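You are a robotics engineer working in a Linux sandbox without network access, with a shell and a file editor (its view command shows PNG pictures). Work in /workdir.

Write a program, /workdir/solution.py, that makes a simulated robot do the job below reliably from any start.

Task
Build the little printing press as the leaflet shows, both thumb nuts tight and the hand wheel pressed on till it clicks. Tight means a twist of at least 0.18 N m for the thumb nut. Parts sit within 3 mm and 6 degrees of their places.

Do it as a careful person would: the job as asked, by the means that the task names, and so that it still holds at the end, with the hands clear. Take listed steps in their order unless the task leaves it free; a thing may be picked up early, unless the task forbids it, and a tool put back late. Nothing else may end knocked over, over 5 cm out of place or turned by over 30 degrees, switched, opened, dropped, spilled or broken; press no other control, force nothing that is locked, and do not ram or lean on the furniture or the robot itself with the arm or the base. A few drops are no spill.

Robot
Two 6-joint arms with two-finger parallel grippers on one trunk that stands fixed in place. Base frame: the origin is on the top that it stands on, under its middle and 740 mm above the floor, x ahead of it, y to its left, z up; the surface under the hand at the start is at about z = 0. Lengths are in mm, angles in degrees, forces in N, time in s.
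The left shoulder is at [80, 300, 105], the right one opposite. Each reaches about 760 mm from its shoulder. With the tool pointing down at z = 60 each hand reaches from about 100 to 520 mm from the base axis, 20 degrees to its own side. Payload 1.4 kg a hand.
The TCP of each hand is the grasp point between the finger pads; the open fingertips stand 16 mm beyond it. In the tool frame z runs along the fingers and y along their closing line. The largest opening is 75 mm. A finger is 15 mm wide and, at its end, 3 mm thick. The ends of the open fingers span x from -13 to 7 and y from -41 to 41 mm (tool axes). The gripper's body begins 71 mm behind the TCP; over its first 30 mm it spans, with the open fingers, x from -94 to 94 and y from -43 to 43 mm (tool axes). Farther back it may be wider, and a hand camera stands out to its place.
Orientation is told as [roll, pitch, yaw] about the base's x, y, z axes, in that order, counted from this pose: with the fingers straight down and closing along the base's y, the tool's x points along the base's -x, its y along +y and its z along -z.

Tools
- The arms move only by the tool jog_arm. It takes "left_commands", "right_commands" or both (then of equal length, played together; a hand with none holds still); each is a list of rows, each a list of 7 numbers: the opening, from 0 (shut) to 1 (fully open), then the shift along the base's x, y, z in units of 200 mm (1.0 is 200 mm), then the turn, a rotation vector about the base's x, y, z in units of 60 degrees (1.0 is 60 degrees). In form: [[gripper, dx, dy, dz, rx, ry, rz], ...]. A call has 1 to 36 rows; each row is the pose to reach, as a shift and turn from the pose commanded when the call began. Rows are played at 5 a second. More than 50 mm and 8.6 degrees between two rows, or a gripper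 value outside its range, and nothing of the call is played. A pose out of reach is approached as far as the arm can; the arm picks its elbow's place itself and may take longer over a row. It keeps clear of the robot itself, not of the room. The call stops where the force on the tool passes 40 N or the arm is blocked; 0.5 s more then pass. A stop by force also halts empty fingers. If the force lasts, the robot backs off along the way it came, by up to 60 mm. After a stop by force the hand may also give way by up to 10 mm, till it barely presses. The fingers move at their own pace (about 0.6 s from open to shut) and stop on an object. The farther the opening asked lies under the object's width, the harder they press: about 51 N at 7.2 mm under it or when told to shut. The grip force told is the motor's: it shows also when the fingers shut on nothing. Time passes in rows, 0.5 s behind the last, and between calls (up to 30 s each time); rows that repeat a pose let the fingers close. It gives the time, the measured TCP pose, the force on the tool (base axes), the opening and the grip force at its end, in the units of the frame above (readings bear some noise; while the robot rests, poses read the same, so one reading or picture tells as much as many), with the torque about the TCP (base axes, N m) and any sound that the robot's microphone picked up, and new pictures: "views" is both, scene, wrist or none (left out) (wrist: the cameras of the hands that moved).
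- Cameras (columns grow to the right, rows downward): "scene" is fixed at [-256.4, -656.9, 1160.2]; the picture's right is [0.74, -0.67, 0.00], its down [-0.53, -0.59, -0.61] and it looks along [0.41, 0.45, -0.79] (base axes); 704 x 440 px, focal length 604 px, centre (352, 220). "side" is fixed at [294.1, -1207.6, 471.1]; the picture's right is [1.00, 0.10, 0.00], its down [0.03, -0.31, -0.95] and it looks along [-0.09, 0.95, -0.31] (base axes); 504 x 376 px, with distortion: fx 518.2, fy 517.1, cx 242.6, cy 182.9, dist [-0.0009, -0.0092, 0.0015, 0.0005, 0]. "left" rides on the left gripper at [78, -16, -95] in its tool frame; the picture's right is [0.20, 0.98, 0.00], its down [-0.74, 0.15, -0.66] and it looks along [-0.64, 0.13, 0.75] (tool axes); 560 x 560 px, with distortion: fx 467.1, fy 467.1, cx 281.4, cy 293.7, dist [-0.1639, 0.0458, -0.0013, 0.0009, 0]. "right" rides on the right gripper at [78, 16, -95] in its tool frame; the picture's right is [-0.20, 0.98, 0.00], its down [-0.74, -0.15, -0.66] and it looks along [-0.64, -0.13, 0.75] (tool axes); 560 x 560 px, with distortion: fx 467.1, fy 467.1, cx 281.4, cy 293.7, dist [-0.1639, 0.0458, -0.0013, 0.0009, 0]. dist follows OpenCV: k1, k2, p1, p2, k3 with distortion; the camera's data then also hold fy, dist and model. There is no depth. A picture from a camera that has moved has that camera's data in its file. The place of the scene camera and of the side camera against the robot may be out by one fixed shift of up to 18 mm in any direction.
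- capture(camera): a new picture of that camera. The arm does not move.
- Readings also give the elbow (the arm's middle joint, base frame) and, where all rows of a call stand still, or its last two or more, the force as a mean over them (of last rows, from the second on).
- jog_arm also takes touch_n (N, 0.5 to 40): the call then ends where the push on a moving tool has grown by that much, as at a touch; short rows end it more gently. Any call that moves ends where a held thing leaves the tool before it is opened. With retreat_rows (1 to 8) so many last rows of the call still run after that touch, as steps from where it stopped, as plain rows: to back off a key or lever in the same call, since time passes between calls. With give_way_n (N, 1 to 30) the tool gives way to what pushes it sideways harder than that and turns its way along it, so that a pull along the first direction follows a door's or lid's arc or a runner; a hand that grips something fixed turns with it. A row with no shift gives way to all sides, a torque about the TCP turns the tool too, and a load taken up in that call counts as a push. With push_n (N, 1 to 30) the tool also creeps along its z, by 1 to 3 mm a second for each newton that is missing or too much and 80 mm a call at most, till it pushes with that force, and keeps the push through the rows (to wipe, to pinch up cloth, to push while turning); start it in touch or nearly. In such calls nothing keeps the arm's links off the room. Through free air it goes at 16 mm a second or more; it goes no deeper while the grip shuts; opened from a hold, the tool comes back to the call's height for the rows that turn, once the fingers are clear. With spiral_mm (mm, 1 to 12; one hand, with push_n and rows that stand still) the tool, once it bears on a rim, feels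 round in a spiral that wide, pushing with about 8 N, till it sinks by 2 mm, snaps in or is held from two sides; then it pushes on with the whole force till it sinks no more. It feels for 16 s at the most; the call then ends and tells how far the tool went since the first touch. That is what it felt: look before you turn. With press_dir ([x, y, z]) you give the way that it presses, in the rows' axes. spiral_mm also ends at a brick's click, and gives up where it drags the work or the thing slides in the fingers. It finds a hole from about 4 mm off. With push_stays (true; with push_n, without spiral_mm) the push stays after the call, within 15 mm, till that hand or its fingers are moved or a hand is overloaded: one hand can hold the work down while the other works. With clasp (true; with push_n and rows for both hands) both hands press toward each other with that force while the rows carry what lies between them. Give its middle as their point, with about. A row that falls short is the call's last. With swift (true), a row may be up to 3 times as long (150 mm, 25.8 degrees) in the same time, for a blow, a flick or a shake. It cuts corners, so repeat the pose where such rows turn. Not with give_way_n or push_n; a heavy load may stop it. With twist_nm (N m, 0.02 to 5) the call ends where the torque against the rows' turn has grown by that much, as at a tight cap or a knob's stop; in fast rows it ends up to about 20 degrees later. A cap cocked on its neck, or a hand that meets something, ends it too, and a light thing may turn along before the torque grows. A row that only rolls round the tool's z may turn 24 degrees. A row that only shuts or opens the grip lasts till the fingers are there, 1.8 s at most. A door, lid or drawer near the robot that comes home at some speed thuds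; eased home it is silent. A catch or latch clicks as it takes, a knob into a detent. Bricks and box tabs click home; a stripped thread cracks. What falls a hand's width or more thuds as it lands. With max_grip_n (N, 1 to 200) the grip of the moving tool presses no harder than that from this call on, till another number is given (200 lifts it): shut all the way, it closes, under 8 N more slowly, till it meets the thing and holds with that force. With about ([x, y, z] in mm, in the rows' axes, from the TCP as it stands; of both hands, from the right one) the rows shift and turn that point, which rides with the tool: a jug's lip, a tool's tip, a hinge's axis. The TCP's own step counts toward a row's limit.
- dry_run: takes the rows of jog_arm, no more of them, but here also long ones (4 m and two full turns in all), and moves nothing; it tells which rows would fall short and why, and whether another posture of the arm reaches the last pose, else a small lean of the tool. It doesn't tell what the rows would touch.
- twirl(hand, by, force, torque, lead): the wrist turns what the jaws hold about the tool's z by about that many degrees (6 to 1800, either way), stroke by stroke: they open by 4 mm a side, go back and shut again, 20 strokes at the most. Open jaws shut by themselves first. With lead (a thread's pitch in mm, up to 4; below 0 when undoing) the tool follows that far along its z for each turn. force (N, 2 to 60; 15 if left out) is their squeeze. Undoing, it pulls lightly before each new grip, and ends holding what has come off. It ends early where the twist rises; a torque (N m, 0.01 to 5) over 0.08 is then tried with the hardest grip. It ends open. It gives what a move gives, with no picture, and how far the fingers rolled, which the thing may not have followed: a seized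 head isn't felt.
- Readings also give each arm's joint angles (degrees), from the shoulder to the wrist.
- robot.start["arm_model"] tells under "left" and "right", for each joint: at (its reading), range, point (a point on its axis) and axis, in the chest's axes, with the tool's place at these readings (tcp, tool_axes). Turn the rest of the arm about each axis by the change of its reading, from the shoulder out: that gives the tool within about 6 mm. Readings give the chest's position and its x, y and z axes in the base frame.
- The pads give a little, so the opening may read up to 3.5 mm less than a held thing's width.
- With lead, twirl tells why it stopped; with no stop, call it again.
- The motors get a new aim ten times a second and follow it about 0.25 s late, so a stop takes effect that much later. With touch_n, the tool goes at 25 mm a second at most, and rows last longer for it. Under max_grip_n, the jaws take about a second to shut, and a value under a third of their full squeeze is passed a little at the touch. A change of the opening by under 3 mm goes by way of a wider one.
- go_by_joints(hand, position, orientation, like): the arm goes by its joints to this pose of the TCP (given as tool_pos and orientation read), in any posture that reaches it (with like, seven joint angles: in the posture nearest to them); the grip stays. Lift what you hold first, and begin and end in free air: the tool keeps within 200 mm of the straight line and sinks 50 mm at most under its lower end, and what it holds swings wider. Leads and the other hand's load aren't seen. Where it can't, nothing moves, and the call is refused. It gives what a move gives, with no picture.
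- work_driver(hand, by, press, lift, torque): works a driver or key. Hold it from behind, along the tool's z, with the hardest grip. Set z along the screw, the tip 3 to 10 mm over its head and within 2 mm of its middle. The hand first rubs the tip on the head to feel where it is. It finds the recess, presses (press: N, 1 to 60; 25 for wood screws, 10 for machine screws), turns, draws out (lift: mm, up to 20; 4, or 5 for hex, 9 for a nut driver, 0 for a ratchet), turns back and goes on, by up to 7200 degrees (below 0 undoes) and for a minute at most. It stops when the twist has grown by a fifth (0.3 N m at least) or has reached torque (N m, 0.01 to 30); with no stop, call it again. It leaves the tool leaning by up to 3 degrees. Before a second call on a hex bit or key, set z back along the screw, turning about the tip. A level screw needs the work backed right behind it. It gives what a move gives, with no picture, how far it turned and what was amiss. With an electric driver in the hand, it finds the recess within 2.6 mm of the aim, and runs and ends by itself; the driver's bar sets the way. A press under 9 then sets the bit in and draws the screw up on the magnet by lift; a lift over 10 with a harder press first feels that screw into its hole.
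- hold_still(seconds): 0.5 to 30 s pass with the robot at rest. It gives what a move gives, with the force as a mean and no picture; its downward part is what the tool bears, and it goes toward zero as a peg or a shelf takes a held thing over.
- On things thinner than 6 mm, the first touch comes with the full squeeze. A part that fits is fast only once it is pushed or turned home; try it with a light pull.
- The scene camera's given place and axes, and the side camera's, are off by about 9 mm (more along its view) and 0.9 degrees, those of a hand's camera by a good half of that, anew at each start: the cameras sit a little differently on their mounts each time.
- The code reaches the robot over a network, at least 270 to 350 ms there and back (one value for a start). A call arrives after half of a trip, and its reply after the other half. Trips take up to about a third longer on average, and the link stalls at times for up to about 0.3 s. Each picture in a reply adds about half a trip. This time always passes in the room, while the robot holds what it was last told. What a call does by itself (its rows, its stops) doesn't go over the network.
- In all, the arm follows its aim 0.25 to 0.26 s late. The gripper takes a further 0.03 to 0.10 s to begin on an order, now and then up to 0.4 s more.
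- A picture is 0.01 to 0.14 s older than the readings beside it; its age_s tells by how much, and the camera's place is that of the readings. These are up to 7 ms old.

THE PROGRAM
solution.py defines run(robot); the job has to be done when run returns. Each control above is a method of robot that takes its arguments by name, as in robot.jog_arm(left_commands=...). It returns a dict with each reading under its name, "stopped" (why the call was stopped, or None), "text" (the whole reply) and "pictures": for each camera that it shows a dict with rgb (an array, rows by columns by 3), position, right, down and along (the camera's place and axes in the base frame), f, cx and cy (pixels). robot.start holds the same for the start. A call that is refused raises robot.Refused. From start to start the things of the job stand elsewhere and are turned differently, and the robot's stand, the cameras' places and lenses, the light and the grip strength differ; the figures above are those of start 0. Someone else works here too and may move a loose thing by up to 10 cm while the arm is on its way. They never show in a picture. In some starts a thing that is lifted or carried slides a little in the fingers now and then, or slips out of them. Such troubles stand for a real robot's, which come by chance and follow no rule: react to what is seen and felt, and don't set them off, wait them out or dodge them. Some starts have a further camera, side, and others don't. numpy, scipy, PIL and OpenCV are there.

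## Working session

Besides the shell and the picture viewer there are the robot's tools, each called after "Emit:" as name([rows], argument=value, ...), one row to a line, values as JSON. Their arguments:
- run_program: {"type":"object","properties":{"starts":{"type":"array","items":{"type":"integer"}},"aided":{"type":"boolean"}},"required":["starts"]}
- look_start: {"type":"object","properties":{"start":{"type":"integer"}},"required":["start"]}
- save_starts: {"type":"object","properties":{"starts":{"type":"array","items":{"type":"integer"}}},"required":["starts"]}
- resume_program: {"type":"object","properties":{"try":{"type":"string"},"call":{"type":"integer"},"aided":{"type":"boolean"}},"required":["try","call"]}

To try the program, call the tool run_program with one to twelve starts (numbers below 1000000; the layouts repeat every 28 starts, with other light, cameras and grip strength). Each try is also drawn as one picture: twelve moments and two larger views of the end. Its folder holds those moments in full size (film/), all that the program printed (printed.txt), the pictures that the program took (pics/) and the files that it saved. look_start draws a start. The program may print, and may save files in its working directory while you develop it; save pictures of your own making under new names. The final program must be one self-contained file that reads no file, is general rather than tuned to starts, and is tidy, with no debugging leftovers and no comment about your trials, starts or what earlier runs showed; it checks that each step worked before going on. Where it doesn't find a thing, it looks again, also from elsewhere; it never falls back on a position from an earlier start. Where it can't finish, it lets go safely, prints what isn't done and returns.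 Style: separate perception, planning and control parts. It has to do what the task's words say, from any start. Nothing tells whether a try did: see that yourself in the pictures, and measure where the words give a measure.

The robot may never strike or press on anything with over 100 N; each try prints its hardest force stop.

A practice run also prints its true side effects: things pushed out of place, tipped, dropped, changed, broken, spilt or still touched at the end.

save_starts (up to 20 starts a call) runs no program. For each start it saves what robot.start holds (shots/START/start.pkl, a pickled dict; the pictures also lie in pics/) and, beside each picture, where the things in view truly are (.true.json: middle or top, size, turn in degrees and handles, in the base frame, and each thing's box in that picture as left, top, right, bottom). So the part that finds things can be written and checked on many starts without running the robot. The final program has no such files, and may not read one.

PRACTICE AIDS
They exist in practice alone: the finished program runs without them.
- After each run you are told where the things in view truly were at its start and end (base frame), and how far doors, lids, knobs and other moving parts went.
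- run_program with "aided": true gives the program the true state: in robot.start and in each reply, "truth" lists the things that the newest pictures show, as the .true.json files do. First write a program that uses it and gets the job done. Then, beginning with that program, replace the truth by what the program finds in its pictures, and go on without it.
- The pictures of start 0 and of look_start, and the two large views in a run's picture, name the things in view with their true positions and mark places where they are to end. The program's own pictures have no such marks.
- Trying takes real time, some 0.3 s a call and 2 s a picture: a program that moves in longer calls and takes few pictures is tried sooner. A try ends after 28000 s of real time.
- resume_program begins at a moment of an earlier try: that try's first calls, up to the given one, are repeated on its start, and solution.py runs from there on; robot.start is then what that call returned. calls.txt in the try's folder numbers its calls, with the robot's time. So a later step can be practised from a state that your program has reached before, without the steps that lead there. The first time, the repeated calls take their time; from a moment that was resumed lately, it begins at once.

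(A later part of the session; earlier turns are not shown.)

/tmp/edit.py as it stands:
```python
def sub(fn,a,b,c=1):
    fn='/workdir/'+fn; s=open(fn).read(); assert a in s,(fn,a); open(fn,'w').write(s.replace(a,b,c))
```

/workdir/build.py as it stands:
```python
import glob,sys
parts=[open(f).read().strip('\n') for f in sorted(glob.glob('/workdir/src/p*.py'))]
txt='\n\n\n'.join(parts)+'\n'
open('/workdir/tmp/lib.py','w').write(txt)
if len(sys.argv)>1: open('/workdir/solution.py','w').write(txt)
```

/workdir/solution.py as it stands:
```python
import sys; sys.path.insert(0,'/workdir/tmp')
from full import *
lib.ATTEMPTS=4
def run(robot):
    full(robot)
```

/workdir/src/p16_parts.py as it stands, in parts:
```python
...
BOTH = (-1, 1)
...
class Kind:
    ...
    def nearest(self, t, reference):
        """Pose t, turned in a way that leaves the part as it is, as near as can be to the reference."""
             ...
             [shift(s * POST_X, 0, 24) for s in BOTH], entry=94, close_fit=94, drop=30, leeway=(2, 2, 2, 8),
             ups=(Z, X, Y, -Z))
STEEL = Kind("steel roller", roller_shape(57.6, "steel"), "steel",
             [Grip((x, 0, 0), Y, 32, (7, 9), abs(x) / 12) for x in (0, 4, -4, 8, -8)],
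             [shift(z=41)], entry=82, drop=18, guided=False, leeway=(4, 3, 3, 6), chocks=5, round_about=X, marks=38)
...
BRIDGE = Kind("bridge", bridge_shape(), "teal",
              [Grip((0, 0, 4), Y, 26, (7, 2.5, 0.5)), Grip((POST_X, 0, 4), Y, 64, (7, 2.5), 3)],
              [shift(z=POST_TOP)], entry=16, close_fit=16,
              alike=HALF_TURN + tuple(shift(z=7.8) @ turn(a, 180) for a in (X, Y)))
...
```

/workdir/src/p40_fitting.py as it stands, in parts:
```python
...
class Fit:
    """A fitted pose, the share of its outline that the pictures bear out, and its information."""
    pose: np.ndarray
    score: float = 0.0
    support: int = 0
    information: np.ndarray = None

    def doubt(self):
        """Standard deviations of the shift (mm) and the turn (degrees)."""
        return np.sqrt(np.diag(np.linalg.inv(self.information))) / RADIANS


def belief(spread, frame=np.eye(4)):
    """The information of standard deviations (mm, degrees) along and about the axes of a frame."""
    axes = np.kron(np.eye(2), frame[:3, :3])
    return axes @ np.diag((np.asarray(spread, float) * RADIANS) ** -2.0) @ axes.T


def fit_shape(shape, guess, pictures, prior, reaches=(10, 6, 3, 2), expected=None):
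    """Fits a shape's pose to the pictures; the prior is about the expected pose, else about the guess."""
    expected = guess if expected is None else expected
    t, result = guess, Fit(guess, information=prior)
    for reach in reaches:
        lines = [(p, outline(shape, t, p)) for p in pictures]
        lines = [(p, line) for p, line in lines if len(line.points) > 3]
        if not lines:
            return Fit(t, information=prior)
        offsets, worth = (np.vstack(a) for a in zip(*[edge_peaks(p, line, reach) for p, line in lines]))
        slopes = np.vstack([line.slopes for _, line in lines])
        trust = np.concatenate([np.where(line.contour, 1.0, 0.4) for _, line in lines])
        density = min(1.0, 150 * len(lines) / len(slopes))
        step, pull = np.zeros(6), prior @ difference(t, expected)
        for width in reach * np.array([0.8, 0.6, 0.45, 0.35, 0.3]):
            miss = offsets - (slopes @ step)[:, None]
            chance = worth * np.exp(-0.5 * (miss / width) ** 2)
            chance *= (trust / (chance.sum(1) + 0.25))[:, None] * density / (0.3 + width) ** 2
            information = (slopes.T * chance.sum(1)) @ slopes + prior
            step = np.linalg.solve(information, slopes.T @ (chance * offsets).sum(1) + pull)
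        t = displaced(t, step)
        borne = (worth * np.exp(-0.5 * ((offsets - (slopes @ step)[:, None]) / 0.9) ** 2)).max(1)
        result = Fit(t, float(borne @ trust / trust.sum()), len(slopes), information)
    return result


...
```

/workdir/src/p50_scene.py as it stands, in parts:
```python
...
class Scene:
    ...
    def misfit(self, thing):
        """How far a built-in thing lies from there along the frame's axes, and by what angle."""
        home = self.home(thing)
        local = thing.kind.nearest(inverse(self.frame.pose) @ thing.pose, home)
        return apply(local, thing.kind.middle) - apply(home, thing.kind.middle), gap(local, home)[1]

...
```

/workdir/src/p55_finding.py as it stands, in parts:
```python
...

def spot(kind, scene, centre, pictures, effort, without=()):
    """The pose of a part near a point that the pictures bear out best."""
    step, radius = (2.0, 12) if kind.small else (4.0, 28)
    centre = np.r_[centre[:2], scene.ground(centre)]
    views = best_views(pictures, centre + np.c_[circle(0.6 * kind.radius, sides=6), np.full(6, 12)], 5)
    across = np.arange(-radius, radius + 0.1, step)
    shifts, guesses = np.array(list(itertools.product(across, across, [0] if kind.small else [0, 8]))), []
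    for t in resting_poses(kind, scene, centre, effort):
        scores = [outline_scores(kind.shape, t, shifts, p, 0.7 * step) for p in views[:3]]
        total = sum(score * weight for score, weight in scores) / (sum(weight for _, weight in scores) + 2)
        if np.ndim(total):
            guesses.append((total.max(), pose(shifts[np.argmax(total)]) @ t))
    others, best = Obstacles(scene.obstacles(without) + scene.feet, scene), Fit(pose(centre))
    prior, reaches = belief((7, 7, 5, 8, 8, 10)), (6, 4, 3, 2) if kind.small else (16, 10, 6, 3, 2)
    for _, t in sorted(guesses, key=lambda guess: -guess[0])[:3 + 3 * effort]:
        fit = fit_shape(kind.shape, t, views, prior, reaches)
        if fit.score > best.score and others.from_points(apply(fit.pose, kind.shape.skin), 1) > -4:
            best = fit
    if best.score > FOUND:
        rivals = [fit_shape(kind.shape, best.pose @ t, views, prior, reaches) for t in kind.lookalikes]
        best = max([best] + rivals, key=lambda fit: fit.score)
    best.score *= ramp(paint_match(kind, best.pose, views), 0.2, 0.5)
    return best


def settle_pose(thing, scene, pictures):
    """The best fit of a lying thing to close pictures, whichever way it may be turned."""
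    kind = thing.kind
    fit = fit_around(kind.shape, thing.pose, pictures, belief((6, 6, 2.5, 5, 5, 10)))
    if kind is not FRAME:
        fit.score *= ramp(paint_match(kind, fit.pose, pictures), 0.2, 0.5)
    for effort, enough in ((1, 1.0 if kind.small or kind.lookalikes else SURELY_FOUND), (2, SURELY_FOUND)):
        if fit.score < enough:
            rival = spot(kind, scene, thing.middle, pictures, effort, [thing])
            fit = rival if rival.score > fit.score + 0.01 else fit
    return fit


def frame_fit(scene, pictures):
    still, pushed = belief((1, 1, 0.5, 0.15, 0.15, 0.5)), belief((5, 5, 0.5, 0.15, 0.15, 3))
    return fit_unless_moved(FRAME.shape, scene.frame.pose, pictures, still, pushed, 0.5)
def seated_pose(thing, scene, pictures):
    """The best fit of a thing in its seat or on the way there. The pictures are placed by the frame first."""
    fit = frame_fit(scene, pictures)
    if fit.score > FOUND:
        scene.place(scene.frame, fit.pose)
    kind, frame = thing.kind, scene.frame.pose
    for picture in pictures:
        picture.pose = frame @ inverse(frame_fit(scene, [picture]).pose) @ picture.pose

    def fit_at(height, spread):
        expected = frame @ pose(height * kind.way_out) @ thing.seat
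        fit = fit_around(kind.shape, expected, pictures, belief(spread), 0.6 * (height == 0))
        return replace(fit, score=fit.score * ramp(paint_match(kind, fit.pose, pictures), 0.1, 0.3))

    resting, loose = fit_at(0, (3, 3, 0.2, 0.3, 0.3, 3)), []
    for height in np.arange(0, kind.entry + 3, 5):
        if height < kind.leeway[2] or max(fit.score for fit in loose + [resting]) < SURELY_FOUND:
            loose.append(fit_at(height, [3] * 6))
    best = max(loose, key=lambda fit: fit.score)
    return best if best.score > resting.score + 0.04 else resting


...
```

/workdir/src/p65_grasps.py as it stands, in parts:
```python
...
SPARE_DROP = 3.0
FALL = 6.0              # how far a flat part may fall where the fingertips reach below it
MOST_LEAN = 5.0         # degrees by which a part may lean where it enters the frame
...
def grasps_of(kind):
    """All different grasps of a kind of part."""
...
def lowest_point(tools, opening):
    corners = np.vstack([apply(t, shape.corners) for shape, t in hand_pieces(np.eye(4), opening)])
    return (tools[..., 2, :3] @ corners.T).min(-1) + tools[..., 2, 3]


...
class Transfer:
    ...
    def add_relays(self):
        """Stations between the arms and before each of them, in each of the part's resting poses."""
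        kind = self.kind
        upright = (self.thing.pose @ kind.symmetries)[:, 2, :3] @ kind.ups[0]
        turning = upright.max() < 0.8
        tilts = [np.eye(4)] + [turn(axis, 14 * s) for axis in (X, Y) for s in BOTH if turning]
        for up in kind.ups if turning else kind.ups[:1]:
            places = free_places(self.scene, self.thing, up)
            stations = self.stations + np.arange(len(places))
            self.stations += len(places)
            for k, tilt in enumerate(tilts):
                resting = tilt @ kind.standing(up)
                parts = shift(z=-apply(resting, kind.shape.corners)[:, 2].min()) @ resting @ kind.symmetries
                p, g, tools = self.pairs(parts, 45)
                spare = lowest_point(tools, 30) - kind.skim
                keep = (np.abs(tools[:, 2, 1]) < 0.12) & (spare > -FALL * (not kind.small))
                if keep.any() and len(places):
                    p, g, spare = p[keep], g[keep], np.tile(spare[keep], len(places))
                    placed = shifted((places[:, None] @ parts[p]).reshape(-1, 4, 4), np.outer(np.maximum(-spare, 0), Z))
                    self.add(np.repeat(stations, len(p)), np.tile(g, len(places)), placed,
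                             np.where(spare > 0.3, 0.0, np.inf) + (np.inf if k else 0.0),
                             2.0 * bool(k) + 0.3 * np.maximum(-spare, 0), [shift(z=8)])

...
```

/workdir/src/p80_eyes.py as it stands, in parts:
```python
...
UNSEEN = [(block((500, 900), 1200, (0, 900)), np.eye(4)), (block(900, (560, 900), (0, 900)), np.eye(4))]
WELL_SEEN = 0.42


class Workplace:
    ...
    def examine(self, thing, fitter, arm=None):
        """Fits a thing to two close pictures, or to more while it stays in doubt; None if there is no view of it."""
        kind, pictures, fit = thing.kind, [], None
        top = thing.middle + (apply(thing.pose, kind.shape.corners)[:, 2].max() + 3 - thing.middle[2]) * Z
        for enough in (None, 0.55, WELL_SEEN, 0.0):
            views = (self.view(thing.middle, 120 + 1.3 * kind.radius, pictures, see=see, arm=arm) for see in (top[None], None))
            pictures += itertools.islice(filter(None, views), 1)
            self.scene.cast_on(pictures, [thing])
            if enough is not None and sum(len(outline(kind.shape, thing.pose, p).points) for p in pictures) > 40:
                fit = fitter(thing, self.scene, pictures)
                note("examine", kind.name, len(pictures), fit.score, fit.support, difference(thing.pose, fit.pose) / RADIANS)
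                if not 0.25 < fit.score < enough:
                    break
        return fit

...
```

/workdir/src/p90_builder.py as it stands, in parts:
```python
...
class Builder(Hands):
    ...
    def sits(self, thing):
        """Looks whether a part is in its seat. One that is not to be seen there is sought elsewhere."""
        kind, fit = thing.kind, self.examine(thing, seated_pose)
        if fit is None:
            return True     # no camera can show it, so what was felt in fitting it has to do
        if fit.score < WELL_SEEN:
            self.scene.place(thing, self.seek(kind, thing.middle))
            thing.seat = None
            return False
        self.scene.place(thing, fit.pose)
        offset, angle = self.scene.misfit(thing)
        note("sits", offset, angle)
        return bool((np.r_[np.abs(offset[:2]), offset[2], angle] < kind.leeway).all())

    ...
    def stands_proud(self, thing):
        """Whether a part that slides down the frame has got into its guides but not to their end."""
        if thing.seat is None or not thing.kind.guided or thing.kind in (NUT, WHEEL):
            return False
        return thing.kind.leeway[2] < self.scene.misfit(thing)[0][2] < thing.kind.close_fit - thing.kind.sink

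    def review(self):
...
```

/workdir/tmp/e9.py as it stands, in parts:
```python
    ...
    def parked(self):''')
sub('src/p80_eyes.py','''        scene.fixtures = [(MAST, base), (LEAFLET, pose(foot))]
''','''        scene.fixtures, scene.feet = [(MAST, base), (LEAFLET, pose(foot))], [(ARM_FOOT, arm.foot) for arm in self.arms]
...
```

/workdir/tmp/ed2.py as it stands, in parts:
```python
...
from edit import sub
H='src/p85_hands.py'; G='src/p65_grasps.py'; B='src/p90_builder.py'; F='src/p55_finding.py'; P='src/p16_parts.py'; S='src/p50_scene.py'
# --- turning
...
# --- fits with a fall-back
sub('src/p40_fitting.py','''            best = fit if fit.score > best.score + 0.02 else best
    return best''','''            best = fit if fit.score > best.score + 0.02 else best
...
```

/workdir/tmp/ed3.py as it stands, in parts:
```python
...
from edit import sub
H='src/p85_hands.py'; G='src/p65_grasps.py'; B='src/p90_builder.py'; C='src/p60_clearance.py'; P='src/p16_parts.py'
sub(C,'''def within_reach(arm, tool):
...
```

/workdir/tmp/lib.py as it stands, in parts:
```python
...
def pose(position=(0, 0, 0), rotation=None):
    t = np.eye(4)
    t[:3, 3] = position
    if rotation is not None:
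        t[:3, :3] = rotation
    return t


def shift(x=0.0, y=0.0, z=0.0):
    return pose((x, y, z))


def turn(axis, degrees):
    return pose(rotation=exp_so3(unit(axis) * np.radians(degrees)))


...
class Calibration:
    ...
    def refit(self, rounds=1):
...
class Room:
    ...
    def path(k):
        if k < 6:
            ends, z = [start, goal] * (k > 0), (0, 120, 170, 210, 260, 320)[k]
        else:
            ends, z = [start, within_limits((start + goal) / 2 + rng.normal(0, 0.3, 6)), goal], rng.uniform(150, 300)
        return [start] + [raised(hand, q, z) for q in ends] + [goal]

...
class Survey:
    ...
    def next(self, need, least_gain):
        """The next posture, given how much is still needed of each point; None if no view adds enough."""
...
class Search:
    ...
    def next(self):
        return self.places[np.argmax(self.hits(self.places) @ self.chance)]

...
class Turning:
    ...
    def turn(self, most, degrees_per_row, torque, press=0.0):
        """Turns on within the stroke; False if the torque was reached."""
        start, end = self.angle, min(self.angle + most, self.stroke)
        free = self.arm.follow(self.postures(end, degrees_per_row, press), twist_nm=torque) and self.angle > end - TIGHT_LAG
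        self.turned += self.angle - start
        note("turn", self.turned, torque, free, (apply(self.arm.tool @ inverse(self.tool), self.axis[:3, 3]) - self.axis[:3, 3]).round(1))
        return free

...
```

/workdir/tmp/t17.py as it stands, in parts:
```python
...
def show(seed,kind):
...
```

```bash
cd /workdir; cat tmp/d6a.txt; cat tmp/edit.py; cat > tmp/e1.py <<'E'
import sys; sys.path.insert(0,'tmp')
from edit import sub
sub('src/p16_parts.py','''             ups=(Z, X, Y, -Z))
STEEL''','''             ups=(Z, X, Y, -Z), lookalikes=(shift(z=22.9) @ turn(X, 180),))
STEEL''')
sub('src/p16_parts.py','''             ups=(Z, X, Y, -Z))
BRIDGE''','''             ups=(Z, X, Y, -Z), lookalikes=(shift(z=39.9) @ turn(X, 180),))
BRIDGE''')
sub('src/p55_finding.py','''def spot(kind,''','''def refit(kind, t, pictures):
    """The fit of a part from a rough pose."""
    return fit_shape(kind.shape, t, pictures, belief((7, 7, 5, 8, 8, 10)), (6, 4, 3, 2) if kind.small else (16, 10, 6, 3, 2))


def rivals(kind, fit, pictures):
    """The fits, best first, in the other poses in which a part looks much the same."""
    fits = [refit(kind, fit.pose @ t, pictures) for t in kind.lookalikes]
    fits = [f for f in fits if max(gap(kind.nearest(f.pose, fit.pose), fit.pose)) > 8]
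    return sorted(fits, key=lambda f: -f.score)


def spot(kind,''')
sub('src/p55_finding.py','''    prior, reaches = belief((7, 7, 5, 8, 8, 10)), (6, 4, 3, 2) if kind.small else (16, 10, 6, 3, 2)
''','')
sub('src/p55_finding.py','''        fit = fit_shape(kind.shape, t, views, prior, reaches)
''','''        fit = refit(kind, t, views)
''')
sub('src/p55_finding.py','''        rivals = [fit_shape(kind.shape, best.pose @ t, views, prior, reaches) for t in kind.lookalikes]
        best = max([best] + rivals, key=lambda fit: fit.score)
''','''        best = max([best] + rivals(kind, best, views), key=lambda fit: fit.score)
''')
sub('src/p55_finding.py','''            fit = rival if rival.score > fit.score + 0.01 else fit
    return fit
''','''            fit = rival if rival.score > fit.score + 0.01 else fit
    for rival in rivals(kind, fit, pictures)[:1] if fit.score > WELL_SEEN else []:
        lead = abs(fit.score - rival.score)
        fit = replace(max(fit, rival, key=lambda f: f.score), in_doubt=lead < (0.07 if kind.small else 0.03))
    return fit
''')
sub('src/p55_finding.py','''    return best if best.score > resting.score + 0.04 else resting
''','''    best = best if best.score > resting.score + 0.04 else resting
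    return next((f for f in rivals(kind, best, pictures) if f.score > best.score + 0.04 > WELL_SEEN), best)
''')
sub('src/p40_fitting.py','''    """A fitted pose, the share of its outline that the pictures bear out, and its information."""
    pose: np.ndarray
    score: float = 0.0
    support: int = 0
    information: np.ndarray = None

    def doubt(self):
        """Standard deviations of the shift (mm) and the turn (degrees)."""
        return np.sqrt(np.diag(np.linalg.inv(self.information))) / RADIANS
''','''    """A fitted pose, the share of its outline that the pictures bear out, and how many outline points they show."""
    pose: np.ndarray
    score: float = 0.0
    support: int = 0
    in_doubt: bool = False
''')
sub('src/p40_fitting.py','Fit(guess, information=prior)','Fit(guess)')
sub('src/p40_fitting.py','Fit(t, information=prior)','Fit(t)')
sub('src/p40_fitting.py','len(slopes), information)','len(slopes))')
sub('src/p80_eyes.py','''WELL_SEEN = 0.42
''','')
sub('src/p80_eyes.py','''                if not 0.25 < fit.score < enough:''','''                if not (0.25 < fit.score < enough or fit.in_doubt):''')
sub('src/p90_builder.py','''        return thing.kind.leeway[2] < self.scene.misfit(thing)[0][2] < thing.kind.close_fit - thing.kind.sink
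''','''        offset, angle = self.scene.misfit(thing)
        return angle < 20 and thing.kind.leeway[2] < offset[2] < thing.kind.close_fit - thing.kind.sink
''')
sub('src/p65_grasps.py','''        tilts = [np.eye(4)] + [turn(axis, 14 * s) for axis in (X, Y) for s in BOTH if turning]
''','''        tilts = [np.eye(4)] + [turn(axis, 14 * s) for axis in (X, Y) for s in BOTH if turning or self.holder]
''')
sub('src/p65_grasps.py','''                spare = lowest_point(tools, 30) - kind.skim
                keep = (np.abs(tools[:, 2, 1]) < 0.12) & (spare > -FALL * (not kind.small))
''','''                spare, own = lowest_point(tools, 30) - kind.skim, g >= len(grasps_of(kind))
                keep = (np.abs(tools[:, 2, 1]) < 0.12 + 0.2 * own) & (spare > -FALL * (own | (not kind.small)))
                keep &= own | turning | (k == 0)
''')
sub('src/p65_grasps.py','# how far a flat part may fall where','# how far a part may fall where')
E
python3 tmp/e1.py; grep -n "information\|FOUND =" src/*.py; sed -n 60,92p src/p50_scene.py
```

```text
def sub(fn,a,b,c=1):
    fn='/workdir/'+fn; s=open(fn).read(); assert a in s,(fn,a); open(fn,'w').write(s.replace(a,b,c))
src/p20_camera.py:161:    Returns the pose and the 6 x 6 information of its shift and turn.
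src/p40_fitting.py:70:    """The information of standard deviations (mm, degrees) along and about the axes of a frame."""
src/p40_fitting.py:93:            information = (slopes.T * chance.sum(1)) @ slopes + prior
src/p40_fitting.py:94:            step = np.linalg.solve(information, slopes.T @ (chance * offsets).sum(1) + pull)
src/p55_finding.py:10:FOUND, SURELY_FOUND = 0.4, 0.6
        home = self.home(thing)
        local = thing.kind.nearest(inverse(self.frame.pose) @ thing.pose, home)
        return apply(local, thing.kind.middle) - apply(home, thing.kind.middle), gap(local, home)[1]

    def inside_board(self, points):
        """How far points lie within the board's edge (below 0 outside)."""
        xy = np.asarray(points)[..., :2]
        return np.minimum(xy - self.board[0], self.board[1] - xy).min(-1)

    def ground(self, points):
        return np.where(self.inside_board(points) > 0, BOARD_TOP, 0.0)

    def beneath(self, thing):
        return [t for t in self.built() if thing.seat is not None and t.kind is thing.kind.lies_on]

    def floor_at(self, thing):
        """The level of the ground at a thing, or of its chocks, or a little over the part that it lies on."""
        if self.beneath(thing):
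            return apply(self.frame.pose, thing.seat[:3, 3])[2] + 0.8
        resting = any(kind is thing.kind and gap(t, thing.pose)[0] < 10 for kind, t in self.rests)
        return self.ground(thing.middle) + resting * thing.kind.chocks

    def on_wood(self, points):
        return cKDTree(self.wood).query(points[..., :2])[0] < 4

    def cast_on(self, pictures, without=()):
        """Notes in each picture what may hide other things in it."""
        for picture in pictures:
            pieces = [(shape, t, 0.0) for shape, t in self.obstacles(without) if picture.meets(shape, t)]
            picture.occluders = picture.robot + pieces

    def obstacles(self, without=()):
        return self.fixtures + [(t.kind.shape, t.pose) for t in self.things if t.lying and t not in without]
```

```bash
cd /workdir; sed -i 's/^FOUND, SURELY_FOUND = 0.4, 0.6/FOUND, WELL_SEEN, SURELY_FOUND = 0.4, 0.42, 0.6/' src/p55_finding.py; python3 build.py; cat tmp/d6a.txt; grep -n "NOWAY" runs/030_start115/dev.txt | cut -c1-250; grep -n "BEGIN bridge" -A400 runs/030_start115/dev.txt | cut -c1-170 | grep -v "examine\| turn " | head -110
```

```text
('brass bearing', False) 112:0.75/0.14 112:0.77/0.09 113:0.68/0.15 113:0.76/0.15 114:0.75/0.16 114:0.40/0.01 114:0.73/0.12 115:0.68/0.09 115:0.66/0.09 115:0.70/0.11 116:0.79/0.16 116:0.68/0.10 117:0.75/0.17 117:0.79/0.19 117:0.79/0.13
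('brass bearing', True) 112:0.84/0.18 112:0.88/0.19 113:0.77/0.15 113:0.79/0.14 114:0.87/0.16 114:0.85/0.20 115:0.75/0.13 115:0.79/0.18 116:0.80/0.16 116:0.76/0.16 117:0.81/0.15 117:0.85/0.18
('black roller', False) 112:0.73/-0.01 113:0.75/0.04 114:0.75/0.05 114:0.75/0.08 115:0.77/0.02 116:0.71/0.05 117:0.76/0.09
('black roller', True) 112:0.77/0.08 112:0.79/0.07 112:0.77/0.12 113:0.76/0.11 114:0.78/0.03 115:0.73/0.06 116:0.82/0.09 117:0.76/0.05
('white bearing', False) 112:0.84/0.21 112:0.84/0.21 113:0.77/0.17 113:0.83/0.20 114:0.82/0.16 114:0.87/0.20 115:0.85/0.21 115:0.58/0.10 116:0.78/0.19 116:0.79/0.17 117:0.86/0.18 117:0.76/0.06
('white bearing', True) 112:0.89/0.21 112:0.82/0.20 113:0.77/0.15 113:0.82/0.14 113:0.77/0.15 113:0.78/0.21 114:0.90/0.25 114:0.86/0.17 115:0.77/0.19 115:0.79/0.17 116:0.76/0.18 116:0.73/0.17 117:0.87/0.23 117:0.63/-0.10 117:0.64/-0.09 117:0.62/-0.14 117:0.65/-0.08 117:0.63/-0.08 117:0.63/-0.13 117:0.65/-0.10 117:0.64/-0.09 117:0.63/-0.13 117:0.67/-0.09 117:0.62/-0.09
('hand wheel', False) 113:0.74/0.12 114:0.61/0.11 116:0.65/0.10 116:0.60/0.07
('hand wheel', True) 113:0.62/0.10 114:0.69/0.12 116:0.58/0.04
65:[171 117/1042s] NOWAY left [-39.   8.  93.  71.  -3.   5.] [301. 121. 134.] -> [-56.  25.  89.  82. -22. 105.] [327.  81.  92.]
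69:[171 125/1050s] NOWAY left [-39.   8.  93.  71.  -3.   5.] [301. 121. 134.] -> [-57.  27.  86.  82. -22.  90.] [328.  80.  92.]
194:[437 231/2006s] BEGIN bridge0
196-[443 234/2029s]  p109 plan ['l tcp[ 425. -178.   26.] lean45 w64 q[-46.  60.  44.  41.  27.  33.] g[56.  0. -5.]', 'l tcp[263. 165. 136.] lean45 w64 q[-33. -37. 136. 
197-[447 234/2040s]  p110 pregrasp 0.83 250 [-0.1 -0.6  0.1 -0.   0.1 -0.1]
198-[458 234/2057s]  p110 closed 63.3 64 [ 1.3  0.7 -0.6  0.2 -0.2  0.5]
199-[462 235/2069s]  p111 in hand 0.71 214 [-1.   0.   0.4  0.1 -0.2  0.1] 63.3
200-[462 235/2069s]  p111 plan ['l tcp[262. 166. 136.] lean45 w64 q[-33. -37. 136.  39.   3.   5.] g[57. -0. -4.]']
201-[464 235/2082s]  p112 in hand 0.7 212 [-0.3  0.1  0.6 -0.3  0.  -0.3] 63.3
202-[464 235/2082s]  p112 frame 0.65 248 [-0.  -0.8  0.5  0.1 -0.  -0.1]
203-[470 236/2097s]  p113 in hand 0.68 213 [-0.5 -0.1  0.7 -0.2 -0.  -0.2] 63.3
204-[470 236/2097s]  p113 frame 0.62 233 [-0.7 -0.3  0.3  0.1  0.   0. ]
205-[476 236/2119s]  p113 tap [-0. -0.  0.] 7.3 -1.8 [-0.5  1.   0. ]
206-[480 237/2139s]  p113 tap [ 0.2 -0.4  0. ] 7.3 -2.5 [ 0.2 -0.4  0. ]
207-[482 238/2153s]  p113 tap [0.2 0.1 0. ] 7.4 -2.4 [0.9 0.4 0. ]
208-[488 238/2181s]  p113 tap [-0.6 -0.2  0. ] 7.4 -2.7 [-0.3 -0.4  0. ]
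209-[491 238/2187s]  p114 in hand 0.69 215 [-1.5  0.   0.  -0.2 -1.5 -0. ] 63.3
210-[491 238/2188s]  p114 frame 0.6 222 [-0.6 -0.4  0.3  0.1 -0.  -0.1]
211-[496 239/2209s]  p114 tap [-0.2  0.3  0. ] 7.1 -1.1 [-1.4  0.3  0. ]
212-[498 239/2222s]  p114 tap [0.2 0.4 0. ] 7.1 -1.1 [-0.2  0.2  0. ]
213-[501 240/2234s]  p114 tap [0.6 0.9 0. ] 7.1 -1.9 [0.4 0.4 0. ]
214-[504 240/2249s]  p114 tap [ 1.2 -0.4  0. ] 7.1 -2.2 [ 0.1 -0.6  0. ]
215-[508 240/2260s]  p115 in hand 0.68 214 [-0.6  0.1 -0.1 -0.3 -0.7 -0.1] 63.3
216-[508 240/2260s]  p115 frame 0.55 217 [-0.3 -0.3  0.3  0.2 -0.1  0.1]
217-[514 241/2283s]  p115 tap [ 1.5 -0.3  0. ] 7.0 0.3 [ 1.6 -1.1  0. ]
218-[518 241/2300s]  p115 tap [-0.6 -0.2  0. ] 7.0 -1.0 [-1.3 -0.6  0. ]
219-[521 242/2316s]  p115 tap [ 1.5 -0.1  0. ] 7.0 -1.3 [ 0.  -0.2  0. ]
220-[523 242/2328s]  p115 tap [ 1.8 -0.1  0. ] 7.0 0.2 [ 1.7 -0.3  0. ]
221-[526 243/2335s]  p116 in hand 0.68 215 [ 0.3  0.2 -0.5 -0.2 -0.1 -0.1] 63.3
222-[526 243/2335s]  p116 frame 0.55 223 [-0.2 -0.3  0.2  0.1 -0.1  0. ]
223-[529 243/2349s]  p116 tap [0.8 1.5 0. ] 7.0 -1.3 [0.2 1.8 0. ]
224-[534 244/2371s]  p116 tap [ 1.5 -0.5  0. ] 7.0 -1.4 [ 0.4 -1.1  0. ]
225-[536 244/2381s]  p116 tap [1.  1.3 0. ] 7.0 -1.6 [-0.1  0.6  0. ]
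226-[540 245/2399s]  p116 tap [ 0.2 -0.8  0. ] 7.0 -2.2 [ 0.4 -0.3  0. ]
227-[546 245/2412s]  p117 in hand 0.67 215 [-0.5  0.1 -0.5 -0.1 -0.8  0. ] 63.3
228-[546 245/2412s]  p117 frame 0.56 225 [ 0.7  0.   0.3  0.1 -0.1  0.1]
229-[550 245/2429s]  p117 tap [-0.1 -1.1  0. ] 6.8 0.5 [-0.9 -1.5  0. ]
230-[554 246/2447s]  p117 tap [-0.3  0.4  0. ] 6.8 -1.8 [-0.   0.4  0. ]
231-[560 246/2475s]  p117 tap [-0.6  0.3  0. ] 6.8 -2.0 [-0.5  0.   0. ]
232-[564 247/2493s]  p117 tap [1.  1.4 0. ] 6.8 -1.9 [0.3 2.5 0. ]
233-[568 247/2504s]  p118 in hand 0.69 217 [-0.3 -0.1 -0.7 -0.1 -0.9 -0. ] 63.3
234-[568 247/2504s]  p118 frame 0.56 225 [-0.2 -0.4  0.2  0.1 -0.1  0.1]
235-[568 247/2504s]   !! the bridge does not go in
236-[570 247/2511s] PRINT Setback with the bridge: the bridge does not go in.
238-[576 248/2539s]  p120 plan ['l tcp[262. 168. 137.] lean41 w64 q[-32. -33. 132.  44.   4.   6.] g[59.  1. -6.]']
239-[579 248/2558s]  p121 in hand 0.73 218 [-0.  -0.1  0.1  0.1  0.1  0.1] 63.3
240-[579 248/2558s]  p121 frame 0.62 252 [ 0.2 -0.4  0.   0.1  0.  -0.1]
241-[583 249/2569s]  p122 in hand 0.69 221 [ 0.5 -0.  -0.5  0.1  0.   0. ] 63.3
242-[583 249/2569s]  p122 frame 0.57 233 [-0.4 -0.5  0.  -0.   0.  -0.1]
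243-[587 249/2586s]  p122 tap [-0. -0.  0.] 6.7 -0.7 [-1.1 -0.6  0. ]
244-[591 250/2606s]  p122 tap [0.3 0.2 0. ] 6.7 -1.2 [ 0.1 -0.1  0. ]
245-[597 250/2632s]  p122 tap [0.  0.8 0. ] 6.7 -1.3 [0.2 0.  0. ]
246-[602 251/2655s]  p122 tap [-0.4  0.8  0. ] 6.7 -1.5 [-0.7  0.7  0. ]
247-[605 251/2663s]  p123 in hand 0.7 226 [ 0.1  0.1 -0.8 -0.2 -0.6 -0. ] 63.3
248-[605 251/2663s]  p123 frame 0.57 232 [-0.5 -0.5  0.2 -0.  -0.  -0.1]
249-[608 251/2674s]  p123 tap [ 0.3 -0.6  0. ] 6.5 -0.8 [-0.5 -0.2  0. ]
250-[613 252/2695s]  p123 tap [0.8 0.9 0. ] 6.5 -1.1 [-0.6  0.1  0. ]
251-[619 252/2720s]  p123 tap [1.3 1.  0. ] 6.5 -1.6 [1.1 0.5 0. ]
252-[623 252/2735s]  p123 tap [ 0.8 -0.6  0. ] 6.5 -1.7 [-0.  -0.4  0. ]
253-[628 252/2745s]  p124 in hand 0.71 227 [-0.2 -0.1 -0.4 -0.  -0.5  0.1] 63.3
254-[628 252/2745s]  p124 frame 0.55 242 [-0.4 -0.6  0.1  0.  -0.1 -0.1]
255-[631 253/2756s]  p124 tap [ 1.4 -0.6  0. ] 6.4 -0.6 [ 0.1 -0.5  0. ]
256-[634 253/2769s]  p124 tap [1.  1.2 0. ] 6.4 0.6 [-0.6  1.8  0. ]
257-[639 254/2787s]  p124 tap [1.4 0.8 0. ] 6.4 -0.8 [0.2 0.9 0. ]
258-[644 254/2806s]  p124 tap [ 2.  -0.7  0. ] 6.4 -1.0 [ 1.  -0.7  0. ]
259-[647 255/2813s]  p125 in hand 0.73 227 [-0.   0.  -0.1 -0.1 -0.1 -0.1] 63.3
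260-[647 255/2813s]  p125 frame 0.58 247 [-0.3 -0.5  0.8  0.   0.1 -0.2]
261-[649 255/2823s]  p125 tap [ 1.  -1.3  0. ] 6.4 -1.2 [ 0.7 -1.1  0. ]
262-[651 256/2834s]  p125 tap [ 0.5 -1.3  0. ] 6.4 -1.4 [ 0.3 -1.4  0. ]
263-[655 256/2849s]  p125 tap [ 1.7 -0.   0. ] 6.4 -1.5 [1.2 0.  0. ]
264-[658 257/2863s]  p125 tap [ 0.1 -1.3  0. ] 6.4 -0.4 [ 0.5 -1.7  0. ]
265-[663 257/2874s]  p126 in hand 0.73 229 [-0.1 -0.2 -0.1  0.2 -0.2  0.2] 63.3
266-[663 257/2874s]  p126 frame 0.58 247 [-0.2 -0.6  0.3 -0.  -0.  -0.1]
267-[666 257/2885s]  p126 tap [-0.3 -1.1  0. ] 6.4 0.5 [-1.4 -2.3  0. ]
268-[671 258/2905s]  p126 tap [-0.1 -0.8  0. ] 6.4 -1.0 [-0.4 -1.3  0. ]
269-[676 259/2926s]  p126 tap [-0.9  0.8  0. ] 6.4 -0.8 [-0.1  1.   0. ]
270-[678 259/2939s]  p126 tap [-1.2  0.6  0. ] 6.4 -0.5 [-0.5  0.2  0. ]
271-[681 259/2947s]  p127 in hand 0.79 226 [-0.2 -1.   0.1  1.1 -0.1  0.9] 63.3
272-[681 259/2947s]  p127 frame 0.57 252 [-0.7 -0.6  0.3 -0.  -0.  -0.2]
273-[681 259/2947s]   !! the bridge does not go in
274-[683 259/2953s] PRINT Setback with the bridge: the bridge does not go in.
276-[689 262/2981s]  p129 plan ['l tcp[310. 320.  22.] lean40 w64 q[ 14. -22. 151.  22.  24.  36.] g[58.  1. -6.]', 'l tcp[355. 293.  24.] lean15 w26 q[ -2.   5. 122.  42
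277-[692 263/3001s]  p130 in hand 0.83 227 [-0.  -0.2  0.1  0.2  0.1  0.1] 63.5
279-[703 264/3035s]  p132 plan ['l tcp[360. 293.  24.] lean15 w26 q[ -2.   6. 121.  42.   6.  27.] g[  5.   0. -11.]', 'l tcp[302. 132. 142.] lean15 w26 q[-35.   3.  97. 
280-[706 265/3045s]  p133 pregrasp 0.84 347 [-0.1  0.1  0.2 -0.1  0.3 -0.1]
281-[710 265/3053s]  p133 closed 25.1 26 [-0.4 -0.2 -1.3 -0.1  0.   0.1]
282-[713 265/3061s]  p134 in hand 0.83 221 [-1.1 -0.6 -1.1 -0.2 -0.2 -0. ] 25.1
283-[713 265/3061s]  p134 plan ['l tcp[302. 133. 141.] lean15 w26 q[-35.   3.  98.  68.   1.   4.] g[ 6.  1. -9.]']
284-[715 266/3070s]  p135 in hand 0.82 221 [ 0.   0.   0.  -0.1  0.1 -0. ] 25.1
285-[715 266/3070s]  p135 frame 0.65 166 [ 0.3 -0.   0.  -0.  -0.   0.2]
286-[719 266/3078s]  p136 in hand 0.82 209 [ 0.  -0.   0.  -0.1 -0.   0. ] 25.1
287-[719 266/3078s]  p136 frame 0.66 120 [ 0.4  0.2  0.1  0.1 -0.1  0.2]
288-[723 267/3091s]  p136 tap [-0. -0.  0.] 2.0 -5.1 [0.7 0.4 0. ]
289-[724 267/3096s]  p136 release 0.73 [-0.3  0.7  0. ]
291-[732 274/3129s]  p138 sits [-0.3  0.2  0.5] 0.36
292-[732 274/3129s] DONE bridge0 [-0.6  0.8 -0. ] rss 417
293-[732 275/3130s] CK bridge0 call 732
294-[732 275/3130s] BEGIN thumb0
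296-[737 277/3158s]  p140 plan ['r tcp[ 201. -212.   26.] lean28 w25 q[ 39. -21. 144.  54.  28.  83.] g[-7.  0. 20.]', 'r tcp[325.  76. 151.] lean30 w25 q[ 53.  24.  71. 
297-[741 278/3174s]  p141 pregrasp 0.76 148 [-0.1  0.1  0.5 -1.  -0.7 -0. ]
298-[749 278/3186s]  p141 closed 24.3 25 [-0.6 -0.4 -0.2 -0.  -0.1 -0.2]
299-[751 279/3193s]  p142 in hand 0.8 107 [-1.5 -0.   1.  -0.2 -2.4  0.1] 24.3
300-[751 279/3193s]  p142 plan ['r tcp[326.  75. 152.] lean28 w25 q[ 52.  28.  63.  65. -14. -25.] g[-8.  0. 20.]']
301-[753 279/3209s]  p143 in hand 0.8 106 [-0.2 -0.1  0.2 -0.   0.4  0. ] 24.3
302-[753 279/3209s]  p143 frame 0.71 211 [-0.2  0.5  0.2 -0.1 -0.   0.2]
303-[758 279/3220s]  p144 in hand 0.8 106 [ 0. -0.  0. -0. -0.  0.] 24.3
304-[758 280/3220s]  p144 frame 0.68 241 [-0.1  0.3  0.2 -0.1 -0.1  0.1]
305-[764 280/3238s]  p144 tap [-3. -0. -0.] 4.3 -0.3 [-2.8 -0.4  0. ]
306-[770 280/3260s]  p144 tap [3. 0. 0.] 4.3 -0.5 [ 2.6 -1.   0. ]
307-[776 280/3283s]  p144 tap [-0. -0.  0.] 4.3 -2.1 [ 0.7 -0.4  0. ]
309-[777 280/3295s]  p144 release 5.52 [-0.2 -0.7  0. ]
311-[785 282/3318s]  p146 sits [0.5 0.6 4.5] 2.14
```

```bash
cd /workdir; sed -n 60,72p runs/030_start115/dev.txt | cut -c1-250; grep -n "BEGIN thumb1" -A400 runs/030_start115/dev.txt | cut -c1-150 | grep -v "examine\| turn \| frame " | head -60; cat tmp/noway.py
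```

```text
[151 104/956s]  p47 frame 0.74 532 [ 0.1  0.3 -0.3 -0.  -0.  -0.1]
[157 104/970s]  p48 in hand 0.85 213 [ 0.1  0.1 -0.1 -0.1 -0.1 -0. ] 18.5
[157 104/970s]  p48 frame 0.75 453 [-0.   0.2 -0.1 -0.  -0.  -0.2]
[163 105/993s]  p48 tap [-0. -0.  0.] 4.1 -8.0 [-0.1  0.7  0. ]
[164 105/1004s]  p48 release 31.04 [-0.5  0.   0. ]
[171 117/1042s] NOWAY left [-39.   8.  93.  71.  -3.   5.] [301. 121. 134.] -> [-56.  25.  89.  82. -22. 105.] [327.  81.  92.]
  z170 h16 h22 h29 h28 h28 h28 h29 h29 h27 h25 h23 h20 h17 h12 h6 h7 h8 h10 h14 h5 h-2 h-3 h1 h9 h16
  z260 h16 h14 h23 h24 u30 u30 u30 u30 u30 u30 u30 u30 u30 u30 u30 u30 u30 u30 u30 u30 u30 u30 u30 u30 u30 u30 u30 u30 u30 u30 u30 u30 u30 u30 h29 h18 h7 h-5 h-5 h5 h16
[171 117/1042s]   !! the left arm has no clear way
[171 125/1050s] NOWAY left [-39.   8.  93.  71.  -3.   5.] [301. 121. 134.] -> [-57.  27.  86.  82. -22.  90.] [328.  80.  92.]
  z170 h16 h22 h29 h28 h27 h27 h25 h23 h22 h18 h16 h14 h7 h2 h4 h8 h17 h7 h-2 h-3 h6 h15 h20
  z260 h16 h14 h23 h24 u30 u30 u30 u30 u30 u30 u30 u30 u30 u30 u30 u30 u30 u30 u30 u30 u30 u30 u30 u30 u30 u30 u30 u30 u30 h21 h12 h2 h-6 h3 h13 h20
[171 125/1050s]   !! the left arm has no clear way
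358:[881 289/4119s] BEGIN thumb1
360-[886 291/4143s]  p151 plan ['l tcp[ 387. -103.   27.] lean23 w25 q[-50.  50.  55.  53.  -3.  -7.] g[-5.  0. 21.]', 'l tcp[279. 175. 153.] lean23 w
361-[890 292/4158s]  p152 pregrasp 0.76 141 [ 0.1  0.3  0.1 -0.2 -0.8 -0.1]
362-[899 292/4173s]  p152 closed 23.7 25 [-0.9 -0.8  0.3  0.  -0.1 -0.2]
363-[901 293/4182s]  p153 in hand 0.71 102 [-0.5 -0.4  2.  -0.1 -0.5  0. ] 23.7
364-[901 293/4183s]  p153 plan ['l tcp[278. 175. 154.] lean22 w25 q[-33. -13. 109.  66.  -9. -22.] g[-6.  0. 22.]']
365-[903 293/4196s]  p154 in hand 0.74 101 [-0.7  0.1  0.9  0.3 -0.7 -0.1] 23.7
367-[909 294/4212s]  p155 in hand 0.77 99 [-0.2  0.   0.3  0.2 -0.  -0.1] 23.7
369-[913 294/4229s]  p155 tap [-3. -0. -0.] 2.1 -3.7 [-2.1 -0.6  0. ]
370-[917 294/4244s]  p155 tap [3. 0. 0.] 2.1 -1.5 [3.7 0.  0. ]
371-[922 294/4262s]  p155 tap [-0. -0.  0.] 2.1 0.2 [-5.4 -1.2  0. ]
372-[927 295/4279s]  p155 tap [1.6 0.4 0. ] 2.1 -0.2 [ 1.3 -0.1  0. ]
373-[929 295/4289s]  p155 tap [1.2 0.4 0. ] 2.1 0.0 [-3.3 -1.3  0. ]
374-[932 296/4302s]  p155 tap [2.2 0.8 0. ] 2.1 -0.3 [1.8 1.1 0. ]
375-[935 296/4308s]  p156 in hand 0.68 94 [-0.9  0.   0.3  0.1 -4.2 -0. ] 23.5
377-[940 297/4325s]  p156 tap [1.7 0.4 0. ] 1.8 -0.3 [1.4 0.8 0. ]
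378-[942 297/4335s]  p156 tap [1.3 0.2 0. ] 1.8 -0.3 [ 1.  -0.1  0. ]
379-[944 298/4346s]  p156 tap [0.8 0.2 0. ] 1.8 -0.1 [ 1.2 -0.   0. ]
380-[950 298/4372s]  p156 tap [0.4 0.2 0. ] 1.8 -0.2 [0.6 0.  0. ]
381-[953 299/4380s]  p157 in hand 0.71 93 [-0.5  0.1  0.7  0.  -0.6  0. ] 23.5
383-[956 299/4392s]  p157 tap [0.  0.2 0. ] 1.8 -0.7 [-0.6 -0.   0. ]
384-[959 300/4405s]  p157 tap [ 0.4 -0.4  0. ] 1.8 -0.8 [ 0.2 -0.3  0. ]
385-[963 300/4423s]  p157 tap [0.4 0.9 0. ] 1.8 -0.8 [0.1 0.9 0. ]
386-[969 301/4447s]  p157 tap [ 0.1 -0.8  0. ] 1.8 -0.7 [-0.3 -0.8  0. ]
387-[972 301/4456s]  p158 in hand 0.69 93 [ 0.  -0.   0.  -0.1  0.2  0.1] 23.5
389-[975 302/4470s]  p158 tap [-0.4  0.8  0. ] 1.8 -0.4 [-0.2  0.7  0. ]
390-[980 302/4491s]  p158 tap [ 0.8 -0.9  0. ] 1.8 -0.4 [ 0.5 -1.3  0. ]
391-[986 303/4515s]  p158 tap [-0.8  0.8  0. ] 1.8 -0.7 [-0.9  0.7  0. ]
392-[990 303/4531s]  p158 tap [-1.  -0.3  0. ] 1.8 -0.4 [-0.6 -0.2  0. ]
393-[993 304/4540s]  p159 in hand 0.7 93 [-0.2  0.1  0.2  0.  -0.2  0. ] 23.5
395-[998 304/4559s]  p159 tap [-1.2 -0.5  0. ] 1.8 -0.6 [-1.4 -0.   0. ]
396-[1002 305/4577s]  p159 tap [0.7 0.9 0. ] 1.8 -0.4 [1.5 1.1 0. ]
397-[1006 305/4594s]  p159 tap [0.4 0.9 0. ] 1.8 -0.4 [1.5 0.9 0. ]
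398-[1008 306/4605s]  p159 tap [-1.4 -1.1  0. ] 1.8 -0.6 [-1.2 -0.4  0. ]
399-[1014 306/4618s]  p160 in hand 0.7 93 [-0.  -0.   0.  -0.1 -0.   0.1] 23.5
401-[1014 306/4618s]   !! the thumb nut does not go in
402-[1016 306/4624s] PRINT Setback with the thumb nut: the thumb nut does not go in.
404-[1022 307/4649s]  p162 plan ['l tcp[278. 177. 156.] lean16 w25 q[-31.  -8. 105.  70.  -3.  -6.] g[-7. -0. 24.]']
405-[1025 308/4666s]  p163 in hand 0.73 94 [-0.  -0.   0.2  0.   0.2  0. ] 23.5
407-[1028 309/4674s]  p164 in hand 0.73 93 [ 0.1 -0.  -0.1  0.   0.2  0. ] 23.5
409-[1032 309/4689s]  p164 tap [-3. -0. -0.] 1.9 -2.3 [-3.1  0.3  0. ]
410-[1035 309/4701s]  p164 tap [3. 0. 0.] 1.8 -2.2 [ 3.7 -0.3  0. ]
411-[1038 309/4714s]  p164 tap [-0. -0.  0.] 1.8 -0.2 [ 0.4 -0.1  0. ]
412-[1041 310/4726s]  p164 tap [-0.6  0.   0. ] 1.9 -0.3 [-1.  -0.2  0. ]
413-[1045 310/4740s]  p164 tap [-0.2  0.5  0. ] 1.8 -0.3 [0.5 0.6 0. ]
414-[1047 311/4748s]  p164 tap [-0.6  0.5  0. ] 1.9 -0.1 [-0.1  0.8  0. ]
415-[1053 311/4760s]  p165 in hand 0.73 94 [ 0.2 -0.  -0.2 -0.   0.1  0. ] 23.5
417-[1056 312/4774s]  p165 tap [-0.4 -0.7  0. ] 1.9 0.1 [-0.  -0.6  0. ]
418-[1059 312/4789s]  p165 tap [-0.8  0.1  0. ] 1.9 0.1 [-0.7 -0.3  0. ]
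419-[1062 313/4802s]  p165 tap [ 0.6 -0.5  0. ] 1.8 -0.1 [ 0.9 -0.2  0. ]
420-[1064 313/4813s]  p165 tap [-1.   0.5  0. ] 1.9 0.1 [-1.2 -0.1  0. ]
421-[1067 313/4822s]  p166 in hand 0.72 93 [-0.1 -0.   0.   0.   0.1 -0. ] 23.5
423-[1070 314/4835s]  p166 tap [-0.7  0.8  0. ] 1.9 0.4 [-0.2 -0.4  0. ]
424-[1076 314/4860s]  p166 tap [-1.   1.1  0. ] 1.9 0.0 [-0.6  1.2  0. ]
425-[1081 315/4882s]  p166 tap [ 0.3 -0.8  0. ] 1.9 0.1 [-0.  -0.8  0. ]
426-[1086 316/4904s]  p166 tap [-0.7  0.6  0. ] 1.9 0.2 [-0.6 -0.2  0. ]
427-[1092 316/4919s]  p167 in hand 0.72 93 [-0.1  0.   0.2  0.  -0.3 -0. ] 23.4
429-[1098 316/4944s]  p167 tap [ 0.8 -0.7  0. ] 1.8 0.5 [ 0.8 -0.2  0. ]
430-[1102 317/4963s]  p167 tap [-1.   0.8  0. ] 1.8 0.3 [-0.6  0.5  0. ]
431-[1105 317/4979s]  p167 tap [ 0.6 -1.   0. ] 1.8 0.2 [ 0.6 -0.2  0. ]
import lib
from lib import *
from builtins import print
def parts_of(room,q,opening,load):
    arm=room.arm; L=arm.calibration.links(q); pcs=hand_pieces(L[-1]@pose(TCP_OFFSET),opening); lp=load_pieces(L[-1]@pose(TCP_OFFSET),load); balls=np.vstack([apply(L[k],ARM_BALLS[k]) for k in ARM_BALLS])
    d=dict(joint=joint_margin(q)*10,upper=room.things.from_points(apply(L[1],UPPER_ARM_BALLS),70)-40,balls=room.obstacles.from_points(balls,70)-40,hand=room.obstacles.from_pieces(pcs+lp),load=room.other_arm.from_pieces(lp),other=min(room.other_arm.from_pieces(pcs,60),room.other_arm.from_points(balls,100)-40)-25,self=2.5*(room.own_clearance(q,opening,load)-2.5))
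    k=min(d,key=d.get); return '%s%.0f'%(k[0],d[k])
def explain(room,start,goal,opening,load):
    hand=room.arm.hand; out=['NOWAY %s %s %s -> %s %s'%(hand,np.degrees(start).round(),forward(hand,start)[:3,3].round(),np.degrees(goal).round(),forward(hand,goal)[:3,3].round())]
    if np.isnan(goal).any(): return out[0]
    for z in (170,260):
        way=[start,raised(hand,start,z),raised(hand,goal,z),goal]; st,_=resample(hand,way,25)
        out.append('  z%d '%z+' '.join(parts_of(room,q,opening,load) for q in st))
    return '\n'.join(out)
def hook(say):
    pp=lib.plan_path
    def plan_path(room,start,goal,opening,load=None):
        r=pp(room,start,goal,opening,load)
        if r is None: say(explain(room,start,goal,opening,load))
        return r
    lib.plan_path=plan_path
```

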